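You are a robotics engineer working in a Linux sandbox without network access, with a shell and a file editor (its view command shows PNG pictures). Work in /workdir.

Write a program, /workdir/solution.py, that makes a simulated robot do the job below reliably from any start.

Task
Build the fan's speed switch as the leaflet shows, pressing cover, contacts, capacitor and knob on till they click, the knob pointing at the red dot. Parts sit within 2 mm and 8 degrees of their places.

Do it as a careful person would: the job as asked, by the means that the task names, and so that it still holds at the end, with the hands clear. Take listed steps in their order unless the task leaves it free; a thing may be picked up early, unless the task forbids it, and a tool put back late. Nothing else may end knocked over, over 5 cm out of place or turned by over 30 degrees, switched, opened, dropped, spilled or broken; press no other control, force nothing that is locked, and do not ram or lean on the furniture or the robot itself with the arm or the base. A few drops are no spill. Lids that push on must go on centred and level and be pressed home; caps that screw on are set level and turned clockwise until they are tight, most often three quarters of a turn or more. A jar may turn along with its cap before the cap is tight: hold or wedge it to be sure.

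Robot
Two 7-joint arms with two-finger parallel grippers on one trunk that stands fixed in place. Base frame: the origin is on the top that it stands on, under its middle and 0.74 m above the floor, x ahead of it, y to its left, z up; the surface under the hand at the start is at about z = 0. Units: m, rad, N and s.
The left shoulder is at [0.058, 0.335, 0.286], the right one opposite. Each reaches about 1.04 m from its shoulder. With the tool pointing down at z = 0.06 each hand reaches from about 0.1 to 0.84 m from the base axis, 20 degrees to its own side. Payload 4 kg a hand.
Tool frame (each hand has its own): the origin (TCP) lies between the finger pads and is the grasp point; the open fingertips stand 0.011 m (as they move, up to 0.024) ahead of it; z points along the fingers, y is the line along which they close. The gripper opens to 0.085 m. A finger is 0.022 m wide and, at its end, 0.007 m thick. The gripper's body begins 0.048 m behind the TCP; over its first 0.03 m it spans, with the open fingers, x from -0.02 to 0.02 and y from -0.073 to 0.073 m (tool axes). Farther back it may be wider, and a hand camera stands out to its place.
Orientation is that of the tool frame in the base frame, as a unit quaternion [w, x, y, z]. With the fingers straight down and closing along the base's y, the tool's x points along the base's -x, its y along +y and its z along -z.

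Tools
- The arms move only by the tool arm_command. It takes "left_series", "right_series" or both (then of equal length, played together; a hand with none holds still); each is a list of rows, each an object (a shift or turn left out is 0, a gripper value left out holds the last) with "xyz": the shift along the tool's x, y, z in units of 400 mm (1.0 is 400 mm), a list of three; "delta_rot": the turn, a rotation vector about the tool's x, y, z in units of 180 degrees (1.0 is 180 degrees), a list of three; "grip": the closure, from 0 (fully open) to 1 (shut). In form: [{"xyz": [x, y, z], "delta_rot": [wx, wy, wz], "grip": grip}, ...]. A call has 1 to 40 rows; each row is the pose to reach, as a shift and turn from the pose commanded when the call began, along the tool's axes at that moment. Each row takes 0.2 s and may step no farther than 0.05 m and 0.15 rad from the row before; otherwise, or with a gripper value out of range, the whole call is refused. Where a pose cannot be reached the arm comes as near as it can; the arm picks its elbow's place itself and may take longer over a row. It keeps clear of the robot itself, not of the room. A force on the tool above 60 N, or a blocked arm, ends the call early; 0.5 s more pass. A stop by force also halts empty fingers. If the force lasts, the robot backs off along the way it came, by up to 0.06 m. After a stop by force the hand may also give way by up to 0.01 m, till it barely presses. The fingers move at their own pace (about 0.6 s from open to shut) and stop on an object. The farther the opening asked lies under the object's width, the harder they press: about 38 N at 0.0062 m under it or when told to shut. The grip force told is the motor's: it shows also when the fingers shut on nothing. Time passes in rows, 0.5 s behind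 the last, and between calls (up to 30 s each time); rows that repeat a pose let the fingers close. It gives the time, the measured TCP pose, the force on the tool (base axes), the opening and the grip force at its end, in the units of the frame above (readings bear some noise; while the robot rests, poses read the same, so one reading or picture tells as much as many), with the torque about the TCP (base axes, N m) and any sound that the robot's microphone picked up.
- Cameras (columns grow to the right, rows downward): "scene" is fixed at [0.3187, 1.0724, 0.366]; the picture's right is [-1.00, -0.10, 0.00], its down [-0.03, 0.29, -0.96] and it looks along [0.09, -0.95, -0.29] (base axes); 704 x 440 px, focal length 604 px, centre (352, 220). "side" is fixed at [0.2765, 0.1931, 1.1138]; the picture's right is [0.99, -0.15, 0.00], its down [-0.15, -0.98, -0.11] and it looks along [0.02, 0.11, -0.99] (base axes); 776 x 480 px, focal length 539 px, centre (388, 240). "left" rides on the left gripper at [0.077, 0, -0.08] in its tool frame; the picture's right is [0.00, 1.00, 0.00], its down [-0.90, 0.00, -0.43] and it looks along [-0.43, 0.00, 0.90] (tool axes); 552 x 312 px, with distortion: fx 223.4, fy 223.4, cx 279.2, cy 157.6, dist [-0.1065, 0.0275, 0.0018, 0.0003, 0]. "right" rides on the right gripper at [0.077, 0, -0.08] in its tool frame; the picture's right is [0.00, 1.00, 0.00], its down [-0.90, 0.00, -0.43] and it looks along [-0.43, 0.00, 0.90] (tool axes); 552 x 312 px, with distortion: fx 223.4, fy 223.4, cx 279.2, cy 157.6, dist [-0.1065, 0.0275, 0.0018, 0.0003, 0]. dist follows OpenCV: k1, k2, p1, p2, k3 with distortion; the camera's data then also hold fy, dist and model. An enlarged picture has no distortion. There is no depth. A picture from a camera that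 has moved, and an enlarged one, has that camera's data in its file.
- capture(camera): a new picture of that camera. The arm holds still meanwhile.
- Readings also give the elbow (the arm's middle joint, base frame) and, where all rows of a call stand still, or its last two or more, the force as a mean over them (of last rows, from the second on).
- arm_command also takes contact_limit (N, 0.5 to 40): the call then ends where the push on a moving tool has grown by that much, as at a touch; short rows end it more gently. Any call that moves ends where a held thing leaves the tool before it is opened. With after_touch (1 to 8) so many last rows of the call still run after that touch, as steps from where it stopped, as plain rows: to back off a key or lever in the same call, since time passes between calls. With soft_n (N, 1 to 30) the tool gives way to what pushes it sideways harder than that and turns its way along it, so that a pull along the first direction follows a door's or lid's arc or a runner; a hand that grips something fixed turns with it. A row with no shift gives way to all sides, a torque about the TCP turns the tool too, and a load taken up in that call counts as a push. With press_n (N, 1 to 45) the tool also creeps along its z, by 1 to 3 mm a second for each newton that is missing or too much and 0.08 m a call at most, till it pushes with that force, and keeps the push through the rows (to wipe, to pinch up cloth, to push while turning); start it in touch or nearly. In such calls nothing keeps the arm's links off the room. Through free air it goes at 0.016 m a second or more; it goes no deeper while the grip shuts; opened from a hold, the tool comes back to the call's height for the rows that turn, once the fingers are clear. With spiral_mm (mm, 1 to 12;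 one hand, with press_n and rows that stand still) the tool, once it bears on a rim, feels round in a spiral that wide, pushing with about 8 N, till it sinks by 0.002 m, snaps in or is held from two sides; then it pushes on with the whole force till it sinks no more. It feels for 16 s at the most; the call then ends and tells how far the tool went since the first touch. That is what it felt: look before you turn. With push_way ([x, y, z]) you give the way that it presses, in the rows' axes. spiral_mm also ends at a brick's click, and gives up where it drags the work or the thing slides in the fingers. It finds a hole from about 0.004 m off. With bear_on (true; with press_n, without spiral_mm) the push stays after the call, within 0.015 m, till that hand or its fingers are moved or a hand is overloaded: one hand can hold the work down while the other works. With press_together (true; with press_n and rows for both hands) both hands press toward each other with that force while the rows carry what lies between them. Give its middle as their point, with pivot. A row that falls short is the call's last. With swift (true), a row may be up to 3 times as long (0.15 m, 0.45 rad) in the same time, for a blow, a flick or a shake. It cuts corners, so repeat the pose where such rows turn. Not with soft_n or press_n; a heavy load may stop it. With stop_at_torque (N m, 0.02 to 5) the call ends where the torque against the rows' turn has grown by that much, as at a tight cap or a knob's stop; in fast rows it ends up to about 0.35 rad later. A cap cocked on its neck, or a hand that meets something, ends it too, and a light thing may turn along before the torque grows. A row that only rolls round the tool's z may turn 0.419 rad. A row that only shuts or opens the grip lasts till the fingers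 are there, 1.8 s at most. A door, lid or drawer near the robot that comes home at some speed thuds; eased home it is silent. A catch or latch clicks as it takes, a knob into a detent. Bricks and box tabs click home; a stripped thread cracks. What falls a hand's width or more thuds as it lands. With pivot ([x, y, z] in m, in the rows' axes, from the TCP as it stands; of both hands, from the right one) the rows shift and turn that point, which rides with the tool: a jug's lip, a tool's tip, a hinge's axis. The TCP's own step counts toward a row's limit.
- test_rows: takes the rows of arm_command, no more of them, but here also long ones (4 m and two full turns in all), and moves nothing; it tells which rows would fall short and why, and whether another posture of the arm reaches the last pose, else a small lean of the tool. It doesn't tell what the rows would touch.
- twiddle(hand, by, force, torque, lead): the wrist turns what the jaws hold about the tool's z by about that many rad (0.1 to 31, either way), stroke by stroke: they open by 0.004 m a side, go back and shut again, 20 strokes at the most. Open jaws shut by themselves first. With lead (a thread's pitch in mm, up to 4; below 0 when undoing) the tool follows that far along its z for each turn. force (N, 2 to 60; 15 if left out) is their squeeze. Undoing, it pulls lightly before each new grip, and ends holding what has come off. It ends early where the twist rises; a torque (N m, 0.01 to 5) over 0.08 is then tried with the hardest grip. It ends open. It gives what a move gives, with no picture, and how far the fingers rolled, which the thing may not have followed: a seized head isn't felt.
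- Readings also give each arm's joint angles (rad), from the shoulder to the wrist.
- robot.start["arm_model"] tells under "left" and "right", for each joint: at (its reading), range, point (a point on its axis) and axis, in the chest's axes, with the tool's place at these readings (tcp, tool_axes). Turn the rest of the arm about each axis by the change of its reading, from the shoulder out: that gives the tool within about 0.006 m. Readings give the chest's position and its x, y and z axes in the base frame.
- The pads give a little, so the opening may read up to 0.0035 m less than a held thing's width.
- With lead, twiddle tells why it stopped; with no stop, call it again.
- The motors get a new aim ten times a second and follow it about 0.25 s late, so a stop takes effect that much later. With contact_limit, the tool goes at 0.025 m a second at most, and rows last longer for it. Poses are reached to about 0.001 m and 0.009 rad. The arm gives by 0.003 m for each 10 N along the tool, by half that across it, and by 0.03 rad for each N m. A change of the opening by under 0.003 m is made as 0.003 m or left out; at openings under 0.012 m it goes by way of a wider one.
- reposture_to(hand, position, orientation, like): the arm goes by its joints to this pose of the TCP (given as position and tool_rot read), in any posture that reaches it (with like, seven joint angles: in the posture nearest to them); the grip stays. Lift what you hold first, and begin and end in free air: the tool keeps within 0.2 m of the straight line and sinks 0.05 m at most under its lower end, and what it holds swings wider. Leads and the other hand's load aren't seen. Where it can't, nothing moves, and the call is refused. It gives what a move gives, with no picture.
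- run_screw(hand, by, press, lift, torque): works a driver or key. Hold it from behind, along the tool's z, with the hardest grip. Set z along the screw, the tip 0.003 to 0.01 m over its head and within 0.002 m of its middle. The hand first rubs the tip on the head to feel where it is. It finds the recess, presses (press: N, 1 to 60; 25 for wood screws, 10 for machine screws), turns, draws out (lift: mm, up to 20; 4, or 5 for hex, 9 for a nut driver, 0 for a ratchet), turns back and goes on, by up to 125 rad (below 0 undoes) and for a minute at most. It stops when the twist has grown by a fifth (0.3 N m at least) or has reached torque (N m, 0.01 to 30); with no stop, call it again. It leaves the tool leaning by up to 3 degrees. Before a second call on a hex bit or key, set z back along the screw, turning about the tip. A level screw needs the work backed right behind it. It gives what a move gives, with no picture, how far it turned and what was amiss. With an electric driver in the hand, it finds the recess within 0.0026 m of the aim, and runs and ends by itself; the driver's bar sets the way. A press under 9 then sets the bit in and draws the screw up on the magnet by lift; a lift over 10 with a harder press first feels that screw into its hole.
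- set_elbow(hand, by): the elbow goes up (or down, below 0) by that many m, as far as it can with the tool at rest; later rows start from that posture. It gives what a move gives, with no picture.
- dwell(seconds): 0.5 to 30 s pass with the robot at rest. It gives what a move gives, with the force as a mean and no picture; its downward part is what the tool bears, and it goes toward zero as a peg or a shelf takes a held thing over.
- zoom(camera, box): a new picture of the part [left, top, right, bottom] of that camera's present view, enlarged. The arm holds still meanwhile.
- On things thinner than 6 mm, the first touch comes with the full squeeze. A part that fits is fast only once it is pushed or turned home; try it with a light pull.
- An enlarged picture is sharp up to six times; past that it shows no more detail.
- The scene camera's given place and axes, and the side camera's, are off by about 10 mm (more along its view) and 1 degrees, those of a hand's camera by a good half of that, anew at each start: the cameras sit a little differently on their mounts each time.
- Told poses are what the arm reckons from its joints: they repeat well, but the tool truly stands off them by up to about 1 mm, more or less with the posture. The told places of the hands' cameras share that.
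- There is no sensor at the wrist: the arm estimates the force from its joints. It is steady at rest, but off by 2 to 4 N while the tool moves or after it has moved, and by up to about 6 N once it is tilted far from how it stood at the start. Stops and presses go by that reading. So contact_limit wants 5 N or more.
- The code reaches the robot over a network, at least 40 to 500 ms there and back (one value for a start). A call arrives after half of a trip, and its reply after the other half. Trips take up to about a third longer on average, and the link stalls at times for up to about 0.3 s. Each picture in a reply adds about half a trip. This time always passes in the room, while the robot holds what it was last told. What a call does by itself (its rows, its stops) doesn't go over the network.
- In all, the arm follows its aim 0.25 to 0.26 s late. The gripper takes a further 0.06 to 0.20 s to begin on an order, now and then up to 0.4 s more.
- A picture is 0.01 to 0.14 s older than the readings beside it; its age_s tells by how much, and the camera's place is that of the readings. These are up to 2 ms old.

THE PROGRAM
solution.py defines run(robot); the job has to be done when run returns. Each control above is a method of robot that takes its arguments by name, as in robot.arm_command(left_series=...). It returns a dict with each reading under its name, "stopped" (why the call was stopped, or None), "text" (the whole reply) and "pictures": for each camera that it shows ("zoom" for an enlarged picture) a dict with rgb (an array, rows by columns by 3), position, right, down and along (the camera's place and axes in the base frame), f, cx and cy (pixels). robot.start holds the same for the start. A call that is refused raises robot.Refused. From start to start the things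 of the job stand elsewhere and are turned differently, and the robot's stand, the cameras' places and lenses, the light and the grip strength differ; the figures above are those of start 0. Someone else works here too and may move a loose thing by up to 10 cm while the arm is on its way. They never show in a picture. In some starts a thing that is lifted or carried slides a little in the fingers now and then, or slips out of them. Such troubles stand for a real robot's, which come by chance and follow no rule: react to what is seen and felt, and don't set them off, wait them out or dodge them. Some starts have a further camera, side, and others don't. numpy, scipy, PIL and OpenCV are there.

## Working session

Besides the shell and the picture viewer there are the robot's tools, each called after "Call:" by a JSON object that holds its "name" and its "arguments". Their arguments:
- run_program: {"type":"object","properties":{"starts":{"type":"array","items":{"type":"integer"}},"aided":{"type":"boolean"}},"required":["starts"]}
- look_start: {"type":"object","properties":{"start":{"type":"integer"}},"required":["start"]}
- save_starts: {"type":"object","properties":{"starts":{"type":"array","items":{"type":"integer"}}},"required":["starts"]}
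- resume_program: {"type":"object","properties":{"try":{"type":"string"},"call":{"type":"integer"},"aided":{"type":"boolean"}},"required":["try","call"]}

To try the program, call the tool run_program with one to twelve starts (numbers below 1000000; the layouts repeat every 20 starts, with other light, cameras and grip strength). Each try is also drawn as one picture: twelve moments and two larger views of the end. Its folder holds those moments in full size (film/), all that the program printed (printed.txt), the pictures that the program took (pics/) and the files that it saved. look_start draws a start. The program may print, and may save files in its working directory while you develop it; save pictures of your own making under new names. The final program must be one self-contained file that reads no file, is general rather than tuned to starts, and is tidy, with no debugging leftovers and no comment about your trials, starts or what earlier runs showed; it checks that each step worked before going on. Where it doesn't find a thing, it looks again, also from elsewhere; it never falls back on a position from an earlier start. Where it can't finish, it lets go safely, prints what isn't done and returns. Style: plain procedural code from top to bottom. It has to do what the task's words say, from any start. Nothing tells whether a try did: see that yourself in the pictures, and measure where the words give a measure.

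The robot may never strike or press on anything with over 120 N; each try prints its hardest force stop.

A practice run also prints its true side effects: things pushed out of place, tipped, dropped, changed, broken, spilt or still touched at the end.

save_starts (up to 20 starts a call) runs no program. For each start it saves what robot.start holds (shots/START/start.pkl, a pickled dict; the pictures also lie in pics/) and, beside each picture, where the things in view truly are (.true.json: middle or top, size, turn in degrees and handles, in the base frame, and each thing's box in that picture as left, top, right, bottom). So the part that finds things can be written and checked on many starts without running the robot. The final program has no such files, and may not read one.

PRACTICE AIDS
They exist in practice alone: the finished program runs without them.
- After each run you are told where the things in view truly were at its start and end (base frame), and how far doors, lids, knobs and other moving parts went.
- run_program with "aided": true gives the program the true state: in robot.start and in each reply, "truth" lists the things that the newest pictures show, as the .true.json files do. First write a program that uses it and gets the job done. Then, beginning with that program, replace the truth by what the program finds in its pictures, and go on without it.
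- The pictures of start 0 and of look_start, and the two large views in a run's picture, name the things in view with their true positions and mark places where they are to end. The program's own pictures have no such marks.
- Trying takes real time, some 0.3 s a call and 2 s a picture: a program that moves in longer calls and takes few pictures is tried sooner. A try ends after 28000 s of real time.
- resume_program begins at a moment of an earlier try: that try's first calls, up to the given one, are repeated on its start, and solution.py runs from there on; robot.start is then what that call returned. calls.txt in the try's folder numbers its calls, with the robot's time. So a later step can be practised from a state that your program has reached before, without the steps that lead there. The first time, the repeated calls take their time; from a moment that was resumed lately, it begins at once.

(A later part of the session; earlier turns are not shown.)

```bash
cd /workdir; cat src/p60_room.py; cat dev/x_hem.py
```

```text
# ---------------------------------------------------------------- room for the arms

UNDER_SHELF = 0.606


def has_room(hand):
    """Whether the arm stands in front of the work. Behind it, the wall and its shelf leave the elbow no room."""
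    return depth_on_bench(now['base'][hand]) < 0


def camera_room(T):
    """The distance from the hand's camera to the nearest of the robot's three columns."""
    return np.linalg.norm(np.array([(0, 0), *now['base'].values()]) - apply(T, CAMERA_BODY)[:2], axis=1).min()


def arm_room(hand, T):
    """The distance between the arm, with its tool at T, and the other one, if that has no room to swing away."""
    idle = other(hand)
    if has_room(idle):
        return 1.0
    chains = ([upright_elbow(hand, T), wrist_of(T), T[:3, 3]],
              [(*now['base'][idle], SHOULDER_HEIGHT), now['reading'][idle + '_elbow'], wrist_of(tool_pose(idle)),
               tool_pose(idle)[:3, 3]])
    ours, theirs = [np.linspace(chain[:-1], chain[1:], 12).reshape(-1, 3) for chain in chains]
    return np.linalg.norm(ours[:, None] - theirs, axis=2).min()


def within_reach(hand, T):
    """A first test of a pose: the arm's stretch, the wrist's roll, and room for the camera, the elbow and the arm."""
    return (0.249 < stretch(hand, T) < 0.725 and abs(wrist_roll(hand, T)) < 2.75 and camera_room(T) > 0.09
            and near_shelf(upright_elbow(hand, T)) < 0.04 and arm_room(hand, T) > 0.14)


def near_leaflet(T):
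    """How deep the hand reaches into the space that is left to the leaflet, which leans back behind the foot."""
    corners = apply(inverse(now['bench']) @ T, [(0.105, 0, -0.06), (0, 0.06, 0.01), (0, -0.06, 0.01)])
    x, y, z = corners.T
    return max(0.0, np.minimum(y - 0.15 - 0.7 * z, 0.3 - abs(x)).max())


def forearm_room(hand, T):
    """The distance from the other arm's column to this arm, seen from above."""
    return np.linalg.norm(np.linspace(now['base'][hand], wrist_of(T)[:2], 30) - now['base'][other(hand)], axis=1).min()


def crowding(hand, T):
    """A cost for coming near to the leaflet, the shelf, the robot's columns or its other arm."""
    return (near_leaflet(T) / (2 * MM) + max(0.0, near_shelf(upright_elbow(hand, T))) / (6 * MM)
            + max(0.0, 0.145 - camera_room(T)) / (10 * MM) + max(0.0, 0.11 - forearm_room(hand, T)) / (3 * MM)
            + max(0.0, 0.16 - arm_room(hand, T)) / (4 * MM))


def effort(hand, start, goal):
    """A measure of how long a move takes."""
    return max(np.linalg.norm(goal[:2, 3] - start[:2, 3]) / 0.25, abs(wrist_roll(hand, goal) - wrist_roll(hand, start)))


def slide_upright(hand, goal):
    """Raises the elbow, and draws the tool in: steeply down at first, which tips the forearm away from the shelf."""
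    move_elbow(hand, elbow_height(hand) + 0.1)
    start = now['aim'][hand]
    reach, direction = bearing(hand, start[:3, 3])
    drop = max(0.0, min(start[2, 3] - goal[2, 3], reach - WAITING_REACH))
    lower = shifted(start, -drop * np.array([0.75 * np.cos(direction), 0.75 * np.sin(direction), 1]))
    return now['reading']['stopped'] or slide(hand, lower) or slide(hand, goal, 0.03)


def slide_low(hand, goal, height):
    """Draws the tool in by short steps, with the elbow kept down at that height."""
    for T in line(now['aim'][hand], goal, 0.025):
        if elbow_height(hand) > height + 0.005:
            move_elbow(hand, height)
        if now['reading']['stopped'] or slide(hand, T, 0.04, contact_limit=20):
            return now['reading']['stopped']
    return None


def draw_in(hand):
    """Takes the tool from its start to just ahead of its shoulder, without lifting the arm into the wall's shelf.

    A high elbow that is nearly upright rises in front of the shelf. Any other may be under it, and is kept down.
    """
    start, inward = now['aim'][hand], 1 if hand == 'right' else -1
    wrist = now['reading'][hand + '_joint angles'][6]
    heading = heading_of(start) - bearing(hand, start[:3, 3])[1] + inward * (0.17 + np.clip(wrist, -2, 2) - wrist)
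    goal = pointing_down((*around(hand, WAITING_REACH, inward * 0.17), WAITING_HEIGHT), heading)
    if elbow_height(hand) < UNDER_SHELF:
        stopped = slide_low(hand, goal, min(elbow_height(hand), UNDER_SHELF - 0.03))
    elif elbow_aside(hand) > 0.1:
        stopped = slide_low(hand, goal, elbow_height(hand))
    else:
        stopped = slide_upright(hand, goal)
    if stopped:
        raise Trouble('the %s arm met something on its way in' % hand)


def out_of_the_way(hand, position, slack=0.0):
    """Whether an arm with its tool at this position points away from the work."""
    arm = np.linspace(now['base'][hand], position[:2], 12)
    return all(np.linalg.norm(arm - place[:2], axis=1).min() > min(0.26, 0.94 * bearing(hand, place)[0]) - slack
               for place in (now['foot'][:3, 3], *now['trays']))


def park(hand):
    """Swings an arm outward till it is out of the other's way. One that has no room only lifts its elbow."""
    start = now['aim'][hand]
    if not has_room(hand) and elbow_aside(hand) > 0.08:
        move_elbow(hand, 0.625)
    if not has_room(hand) or out_of_the_way(hand, start[:3, 3], 0.02):
        return
    if hand not in now['calibrated']:
        stand_upright(hand)
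    for direction in np.arange(0, 2.0, 0.05) * (1 if hand == 'left' else -1):
        position = (*around(hand, WAITING_REACH, direction), WAITING_HEIGHT)
        if out_of_the_way(hand, position):
            break
    roll = np.clip(wrist_roll(hand, now['aim'][hand]), -2, 2)
    travel(hand, pointing_down(position, direction + np.pi + roll))
    stand_upright(hand)


def go_over(hand, place, height=0.17, gap=None, dislike=lambda heading: 0):
    """Brings the hand's camera over a place, with a heading that isn't disliked."""
    options = []
    for shift in grid((0.12, 0, 0), (0, 0.12, 0), 0.03):
        for heading in yaw_of(now['foot']) + ALL_ROUND:
            T = pointing_down((*(place[:2] + shift[:2]), height), heading)
            if within_reach(hand, T) and not near_leaflet(T):
                ahead, aside = T[:2, :2].T @ shift[:2]
                cost = np.hypot(ahead - 0.02, 0.6 * aside) / 0.02 + effort(hand, now['aim'][hand], T)
                options.append((cost + crowding(hand, T) + 8 * dislike(heading), T))
    options.sort(key=lambda option: option[0])
    for _, T in options[:4] + options[4::12]:
        if reachable(hand, T):
            travel(hand, T, gap)
            return
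    raise Trouble('the %s arm finds no place to look from' % hand)


def elsewhere(*headings):
    """A dislike of these headings."""
    return lambda heading: sum((1 + np.cos(heading - old)) ** 2 / 2 for old in headings)


# experiment: put a neighbour where a finger has to go, without telling the program
_plain_step=do_step
def beside(target_kind,other_kind,along,gap,side,twist):
    target=find_part(target_kind); T=target['pose']; K=KINDS[target_kind]; O=KINDS[other_kind]
    part=find_part(other_kind)
    pick_up(part,next(s for s in STEPS if s['kind']==other_kind),[]); hand=now['hand']
    P=T if K['grips'][0]==0 else turned(T,np.pi/2)
    half=K['size'][1 if K['grips'][0]==0 else 0]/2
    P=P@pose((along*MM,side*(half+gap+O['size'][0]/2)*MM,0))
    for yaw in sorted((0,np.pi),key=lambda y:0):
        hold=now['held']['hold']
        closing=(inverse(hold))[:3,1]
        a=np.arctan2(closing[1],closing[0])
        S=turned(P,yaw-a)
        if within_reach(hand,S@inverse(hold)) and reachable(hand,S@inverse(hold)): break
    now['held']['source']=S; put_back(hand)
    log('HEMMED',target_kind,'by',other_kind,mm(S[:3,3]))
def do_step(step):
    i=len(now['placed']); rng=np.random.default_rng(int(abs(now['base']['left'][0]+now['foot'][0,3])*1e7)+i)
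    toward=lambda kind,axis=1:np.sign(find_part(kind)['pose'][:3,axis]@now['bench'][:3,axis])
    try:
        if i==0: beside('latch bar',rng.choice(['spring','white key','blue key']),rng.uniform(-8,8),rng.uniform(4,7),toward('latch bar'),0)
        if i==5: beside('red key','yellow key',rng.uniform(-6,6),rng.uniform(4,10),-toward('red key'),0)
        if i==9: beside('cover','capacitor',rng.uniform(-5,5),rng.uniform(4,7),-toward('cover'),0) if rng.random()<0 else beside('cover','knob',rng.uniform(-5,5),rng.uniform(3,7),-toward('cover'),0)
        if i==12: beside('contact','capacitor',rng.uniform(-3,3),rng.uniform(4,8),np.sign(apply(inverse(turned(find_part('contact')['pose'],np.pi/2)),now['trays'][1])[1]) or 1,0)
        if i==13: beside('capacitor','knob',rng.uniform(-5,5),rng.uniform(4,8),np.sign(apply(inverse(find_part('capacitor')['pose']),now['trays'][1]+0.03*now['bench'][:3,1])[1]),0)
    except Trouble as e: log('setup trouble',e)
    return _plain_step(step)
```

```bash
cd /workdir; cat src/p70_foot.py | sed -n 1,200p
```

```text
# ---------------------------------------------------------------- finding the foot

def box_corners(T, width, depth, bottom, top):
    return apply(T, np.array(list(product((-width / 2, width / 2), (-depth / 2, depth / 2), (bottom, top)))) * MM)


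def fitting_corners(foot):
    return box_corners(foot, 165, 125, DECK, DECK + 10) + apply(pose(rotation=foot[:3, :3]), (0, 0.01, 0))


def seat_of(step):
    """The part's place, in the foot's axes. The knob's pointer, along its -y, is to point at the red dot."""
    return upright(*np.array(step['place']) * MM, now['dot'] + np.pi / 2 if step['kind'] == 'knob' else 0)


def placed_things(foot, but=None):
    return [(KINDS[step['kind']]['shape'], foot @ seat_of(step)) for step in now['placed'] if step != but]


def at_depths(view, guesses, count, step=0.005):
    """The guesses, and each of them nearer to the camera and farther from it by up to count steps."""
    ray = unit(guesses[0][:3, 3] - view['camera'][:3, 3])
    return [shifted(T, k * step * ray) for T in guesses for k in sorted(range(-count, count + 1), key=abs)]


def search_foot(hand):
    """Looks for the foot in the hand camera's whole picture. Gives its pose, or None."""
    sure, rough = rough_foot([wide_view(hand)])
    if sure < 0.2:
        return None
    view = look_at(hand, box_corners(rough, 200, 200, 0, DECK), 0.02)
    shape = joined(FOOT, *[moved(*placed) for placed in placed_things(np.eye(4))])
    guesses = [upright(*rough[:2, 3], 0, yaw) for yaw in np.arange(0, 2 * np.pi, 0.07)]
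    guesses = at_depths(view, guesses, 0 if hand in now['calibrated'] else 1, 0.012)
    T, quality = locate(view, shape, guesses, grid((0.045, 0, 0), (0, 0.045, 0), 3 * MM), 3 * MM,
                        (0.01, 0.01, 0.01, 0.02, 0.02, 0.05), [view['fingers'], *held_things(hand)])
    return T if quality > 0.45 else None


def find_foot(hand):
    """Finds the foot with the hand's camera: from over the place where it is thought to be, then from round there."""
    for shift in ((0, 0), (0, -0.08), (-0.18, 0), (0.18, 0), (-0.3, -0.08), (0.3, -0.08)):
        try:
            go_over(hand, apply(now['foot'], (*shift, 0)), gap=None if now['held'] else FULL_OPENING)
        except Trouble:
            continue
        T = search_foot(hand)
        if T is not None:
            now['foot'] = upright(*T[:2, 3], 0, yaw_of(T))
            return
    raise Trouble('the fan foot is not to be seen')


def solve_mount(hand, sightings):
    """Finds how the camera sits on the hand, and the foot on the table. Tells whether the sightings agree on that."""
    marks = box_corners(np.eye(4), 140, 110, DECK, POST_TOP)

    def misfits(x):
        foot = now['foot'] @ upright(x[6], x[7], 0, x[8])
        errors = [x[:6] / (0.02, 0.02, 0.02, 0.03, 0.03, 0.03)]
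        for view, T in sightings:
            corrected = {**view, 'camera': nudged(view['camera'], x[:6])}
            errors.append((project(corrected, apply(foot, marks))[0] - project(view, apply(T, marks))[0]).ravel())
        return np.concatenate(errors)

    fit = least_squares(misfits, np.zeros(9), x_scale=0.001, loss='soft_l1')
    if np.sqrt(np.mean(fit.fun[6:] ** 2)) > 1.5:
        return False
    now['mount'][hand] = nudged(now['mount'][hand], fit.x[:6])
    now['foot'] = now['foot'] @ upright(fit.x[6], fit.x[7], 0, fit.x[8])
    now['calibrated'].add(hand)
    return True


def find_red_dot(sightings):
    """The direction from the knob's shaft to the red dot, in the foot's axes."""
    direction = toward_red(sightings, (*DIAL, DECK), range(21, 27))
    if direction is None:
        raise Trouble('the red dot is not to be seen')
    return direction


def calibrate(hand):
    """Measures the camera's true place on the hand by looking at the foot from all round. Gives those sightings."""
    for attempt in range(3):
        find_foot(hand)
        middle = apply(now['foot'], (0, -0.01 * attempt, 0.14))
        sign = np.sign(wrist_roll(hand, now['aim'][hand])) or 1
        sightings = []
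        for roll in sign * np.array([2.2, 0.75, -0.75, -2.2]):
            goal = pointing_down(middle, bearing(hand, middle)[1] + np.pi + roll)
            if not reachable(hand, goal):
                continue
            travel(hand, goal)
            view = look_at(hand, fitting_corners(now['foot']), 0.015)
            others = [view['fingers'], *placed_things(now['foot'])]
            guesses = at_depths(view, [turned(now['foot'], yaw) for yaw in np.arange(-2, 3) * 0.017], 5)
            T, quality = locate(view, FOOT, guesses, grid((0.036, 0, 0), (0, 0.036, 0), 1.5 * MM), 1.5 * MM,
                                (0.01, 0.01, 0.01, 0.02, 0.02, 0.03), others)
            T, quality = refine(view, FITTINGS, T, T, (0.01, 0.01, 0.01, 0.03, 0.03, 0.03),
                                [view['fingers'], *placed_things(T)], (3, 3, 2, 2, 1.5, 1.5, 1.5), 900)
            if quality > 0.55:
                sightings.append((view, T))
        if len(sightings) >= 3 and solve_mount(hand, sightings):
            return sightings
    raise Trouble('the %s camera could not be calibrated' % hand)


def take_over(hand):
    """Makes this hand the working one."""
    if now['hand'] != hand:
        park(other(hand))
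        now['hand'] = hand
    if hand not in now['calibrated']:
        stand_upright(hand)
        sightings = calibrate(hand)
        if 'dot' not in now:
            now['dot'] = find_red_dot(sightings)


def note_bench(T):
    """Notes the middle of the work, with x along the wall and y toward it. The trays are expected left and right."""
    now.update(bench=T, trays=[apply(T, (side * TRAY_DISTANCE, TRAY_DEPTH, 0)) for side in (-1, 1)])


def find_trays(hand):
    """Looks at both trays from high over the foot. The line between them runs along the wall."""
    go_over(hand, now['foot'][:3, 3], 0.26, dislike=lambda heading: 2 * abs(np.cos(heading - yaw_of(now['bench']))))
    view = wide_view(hand)
    for i, place in enumerate(now['trays']):
        floor = level_grid(place, 0.2, 0.005, TRAY_FLOOR)
        share = share_within(colour_is('green', colours_at(view, floor)), 0.125 / 0.005)
        if share.max() > 0.3:
            now['trays'][i] = floor[share > 0.95 * share.max()].mean(0)
    x, y, _ = now['trays'][1] - now['trays'][0]
    now['bench'] = upright(*np.mean(now['trays'], 0)[:2], 0, np.arctan2(y, x)) @ pose((0, -TRAY_DEPTH, 0))


def nearest_hand(place):
    return min(HANDS, key=lambda hand: bearing(hand, place)[0])


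def side_glances():
    """Pictures from both hands' cameras, turned to either side of where they stand."""
    pictures = []
    for hand in HANDS:
        start = now['aim'][hand]
        for yaw in (-0.9, 0.9):
            slide(hand, turned(start, yaw))
            pictures.append(ask('capture', camera=hand)['pictures'][hand])
        slide(hand, start)
    return pictures


def set_out(robot):
    """Finds the work, first roughly and then from near, and brings the arms to where they can begin."""
    pictures = list(robot.start['pictures'].values())
    sure, bench = rough_foot(fixed_views(pictures))
    draw_in(other(nearest_hand(bench[:3, 3])))
    draw_in(nearest_hand(bench[:3, 3]))
    if sure < 1:
        pictures += [ask('capture', camera=name)['pictures'][name] for name in robot.start['pictures']]
        sure, bench = rough_foot(fixed_views(pictures))
    if sure < 0.05:
        sure, bench = rough_foot(fixed_views(pictures + side_glances()))
    if sure < 0.05:
        raise Trouble('the fan foot is not to be seen')
    now['hand'] = hand = nearest_hand(bench[:3, 3])
    if apply(inverse(bench), (*now['base'][hand] / 2, 0))[1] > 0:
        bench = turned(bench, np.pi)
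    note_bench(bench)
    now['foot'] = bench
    stand_upright(hand)
    find_foot(hand)
    agree = np.cos(yaw_of(bench) - yaw_of(now['foot'])) > 0.9
    note_bench(pose(now['foot'][:3, 3], (bench if agree else now['foot'])[:3, :3]))
    take_over(hand)
    find_trays(hand)
    park(other(hand))
    now['unseen'] = now['trays'][::-1]
```

```bash
cd /workdir; cat src/p*.py > /tmp/pure.py; awk 'length>120 {print FILENAME": "FNR": "length}' src/p*.py; python3 -m pyflakes /tmp/pure.py 2>&1 | head; cat dev/b.sh; cat dev/debug.py | head -80; ls runs 2>/dev/null | tail -3; ls
```

```text
python3.13: No module named pyflakes
#!/bin/bash
cd /workdir; cat src/p*.py $@ dev/debug.py > solution.py; python -c "import ast;ast.parse(open('solution.py').read())"


# ======== development logging
import pickle, time as _time, traceback
LOG=[]
def log(*a):
    with open('trace.txt','a') as f: print(*a,file=f)
np.set_printoptions(suppress=True,linewidth=220,precision=3)
def mm(v): return np.round(np.asarray(v)*1e3,1)
def keep(view,shape=None,T=None,q=0,others=(),tag='',**k):
    v={a:b for a,b in view.items() if a not in('tones','rgb','fingers')}; v['jpg']=cv2.imencode('.webp',view['rgb'],[cv2.IMWRITE_WEBP_QUALITY,96])[1]; v['opening']=opening(now['hand']) if now.get('hand') else 0
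    name=lambda s:next((n for n,K in KINDS.items() if K['shape'] is s),'FITTINGS' if s is FITTINGS else 'FOOT' if s is FOOT else None)
    LOG.append(dict(view=v,shape=(name(shape) or 'FOOT') if shape is not None else None,T=T,q=q,others=[(name(s),P) for s,P in others if name(s)],tag=tag,truth=now.get('truth'),**k)); return len(LOG)-1
def caller(n=2):
    import sys
    return sys._getframe(n).f_code.co_name
_send=send
def send(hand,poses,gap=None,touching=False,**o):
    s=_send(hand,poses,gap,touching,**o); r=now['reading']; o.pop('push_way',0)
    log('    send',hand[0],caller(3),len(poses),'' if gap is None else 'gap %.4f'%gap,o or '','to',mm(poses[-1][:3,3]),'err',mm(tool_pose(hand)[:3,3]-poses[-1][:3,3]),'F',r[hand+'_ft_force'],'op',r[hand+'_opening'],'el',np.round(r[hand+'_elbow'],3),'%.2f'%elbow_aside(hand),'q7',r[hand+'_joint angles'][6],[l[:170] for l in r['text'].split('\n') if not l.startswith(('left','right','chest','time'))] or '','t',r['time'])
    return s
_locate=locate
def locate(view,shape,guesses,shifts,step,spread,others=(),**k):
    t=_time.time(); T,q=_locate(view,shape,guesses,shifts,step,spread,others,**k)
    if caller() not in QUIET:
        i=keep(view,shape,T,q,others,caller(),guess=guesses[0]); log('  locate#%d'%i,caller(),LOG[i]['shape'],'q %.2f'%q,'d',mm(difference(guesses[0],T)),'%.1fs'%(_time.time()-t))
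    return T,q
QUIET=('parts_in','fit_patch')
_mosaic=mosaic
def mosaic(hand,centre,half):
    v=_mosaic(hand,centre,half); log('  mosaic#%d'%keep(v,tag='mosaic',foot=now['foot'],bench=now['bench'],placed=list(now['placed'])),mm(centre)); return v
_solve=solve_mount
_lsq=least_squares
def least_squares(*a,**k):
    f=_lsq(*a,**k); log('  rms %.2f'%np.sqrt(np.mean(f.fun[6:]**2)),mm(f.x)); return f
def solve_mount(hand,s):
    r=_solve(hand,s); log('  mount',hand,len(s),r,'foot',mm(now['foot'][:3,3]),round(np.degrees(yaw_of(now['foot'])),2)); return r
_hold_in=hold_in
def hold_in(view,kind,hold,gap):
    T,q=_hold_in(view,kind,hold,gap); log('  locate#%d hold_in q %.2f'%(keep(view,KINDS[kind]['shape'],T,q,(),'sight_held',guess=view['tool']@hold),q)); return T,q
_reach=reachable
def reachable(hand,*g):
    r=_reach(hand,*g)
    if not r: log('  unreachable',hand,caller(),[(np.round(T[:3,3]*1e3).astype(int).tolist(),round(np.degrees(heading_of(T))),np.round(lean_of(T),2).tolist()) for T in g],now.get('why','')[28:125])
    return r
_parts_in=parts_in
def parts_in(view):
    t=_time.time(); r=_parts_in(view); log('  parts',[(p['kind'],mm(p['pose'][:3,3]).tolist(),round(np.degrees(yaw_of(p['pose']))),round(float(p['score']),2)) for p in r],'%.1fs'%(_time.time()-t))
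    log('  odd truth',[(t['name'],t['centre'],t['foot_top_z'],t['yaw'],t['tilt']) for t in now.get('truth') or [] if t['tilt']>3 and 'leaf' not in t['name']]); return r
_choose=choose
def choose(*a):
    t=_time.time(); o=_choose(*a); log('  choose',caller(),o['hand'],'cost %.1f gap %.0f'%(o['cost'],o.get('gap',0)*1e3),'lean',np.round(lean_of(o['poses'][0]),2),'rolls',np.round([wrist_roll(o['hand'],T) for T in o['poses']],2),'%.1fs'%(_time.time()-t)); return o
_do=do_step
def do_step(step):
    log('=====',len(now['placed']),step['kind'],'t',now['reading']['time'],'call',CALLS[0])
    pickle.dump({k:({a:b for a,b in v.items() if a!='pictures'} if k=='reading' else v) for k,v in now.items() if k!='robot'},open('state%d.pkl'%len(now['placed']),'wb'))
    return _do(step)
CALLS=[0]
RESUME=None
_begin,_set_out=begin,set_out
def begin(robot):
    if not RESUME: return _begin(robot)
    now.clear(); now.update(pickle.load(open(RESUME,'rb')),robot=robot)
    if 'calibrated' not in now:
        now['calibrated']=set(now['mount'])
        for h in HANDS: now['mount'].setdefault(h,pose((0.077, 0, -0.0802), turn((0, -0.4448, 0)) @ turn((0, 0, np.pi / 2))))
def set_out(robot):
    if not RESUME: _set_out(robot)
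_ft=find_trays
def find_trays(h):
    a=yaw_of(now['bench']); _ft(h); log('  trays',np.round(now['trays'],3)[:,:2].tolist(),'bench %.0f -> %.0f'%(np.degrees(a),np.degrees(yaw_of(now['bench']))))
_dot=find_red_dot
def find_red_dot(s):
    a=_dot(s); log('  dot %.1f'%np.degrees(a)); return a
_out=is_guided
def is_guided(hand,step):
    h=_out(hand,step); log('  out',mm(difference(now['foot']@seat_of(step),tool_pose(hand)@now['held']['hold'])),h,now['snapped']); return h
def true_of(kind,near):
    c=[t for t in now.get('truth') or [] if kind.split()[0] in t['name']]
    return min(c,key=lambda t:np.linalg.norm(t['centre']-near)) if c else None
068_start2018
068_start2021
068_start2034
dev
pics
runs
shots
solution.py
src
start0
```

```bash
cd /workdir; rm -rf dev/src_069; cp -r src dev/src_069; cat src/p*.py > dev/solution_069.py; bash dev/b.sh; sed -n 80,140p dev/debug.py
```

```text
    return min(c,key=lambda t:np.linalg.norm(t['centre']-near)) if c else None
_held=sight_held
def sight_held(hand):
    H=now['held']['hold']; kind=now['held']['kind']
    try: _held(hand)
    finally:
        c=apply(tool_pose(hand)@H,(0,0,KINDS[kind]['size'][2]/2*MM)); t=true_of(kind,c)
        log('  hold',mm(now['held']['hold'][:3,3]-H[:3,3]),mm(turn_of(now['held']['hold']@inverse(H))),*(('TRUE',mm(tool_pose(hand)[:3,:3].T@(t['centre']-c)),t['tilt']) if t else ()))
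_sits=sits_right
def sits_right(hand,step,h):
    r=_sits(hand,step,h); S=now['foot']@seat_of(step); t=true_of(step['kind'],S[:3,3]); log('  sits',r,*(('TRUE',mm(S[:3,:3].T@(t['centre']-S[:3,3])),t['foot_top_z'],t['tilt']) if t else ())); return r
_pt=pointer_turn
def pointer_turn(view,T):
    a=_pt(view,T)
    if caller(3)!='parts_in': log('  pointer',caller(2),caller(3),'%.1f deg'%np.degrees(a))
    return a
class Spy:
    def __init__(s,r): s.r=r; s.start=r.start; s.Refused=r.Refused
    def __getattr__(s,n):
        f=getattr(s.r,n)
        def g(**k):
            CALLS[0]+=1
            try: x=f(**k)
            except s.r.Refused as e: log('  REFUSED',n,e); raise
            if n=='test_rows': now['why']=x['text'][:170]
            if n in('reposture_to','set_elbow'): log('  ',n,k.get('by',''),x[k['hand']+'_joint angles'],x[k['hand']+'_elbow'],x['stopped'],x['time'])
            if 'truth' in x and n in('zoom','capture'): now['truth']=x['truth']
            if n in('zoom','capture','test_rows') and 'heard' in x['text']: log('  HEARD in',n,[l for l in x['text'].split('\n') if 'heard' in l])
            return x
        return g
_Trouble=Trouble
class Trouble(_Trouble):
    def __init__(s,*a): super().__init__(*a); log('!!! TROUBLE',caller(),*a)
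_run=run
def run(robot):
    t=_time.time()
    try: _run(Spy(robot))
    except Exception: log(traceback.format_exc()); raise
    finally:
        pickle.dump(LOG,open('log.pkl','wb')); log('real %.0f s'%(_time.time()-t))
```

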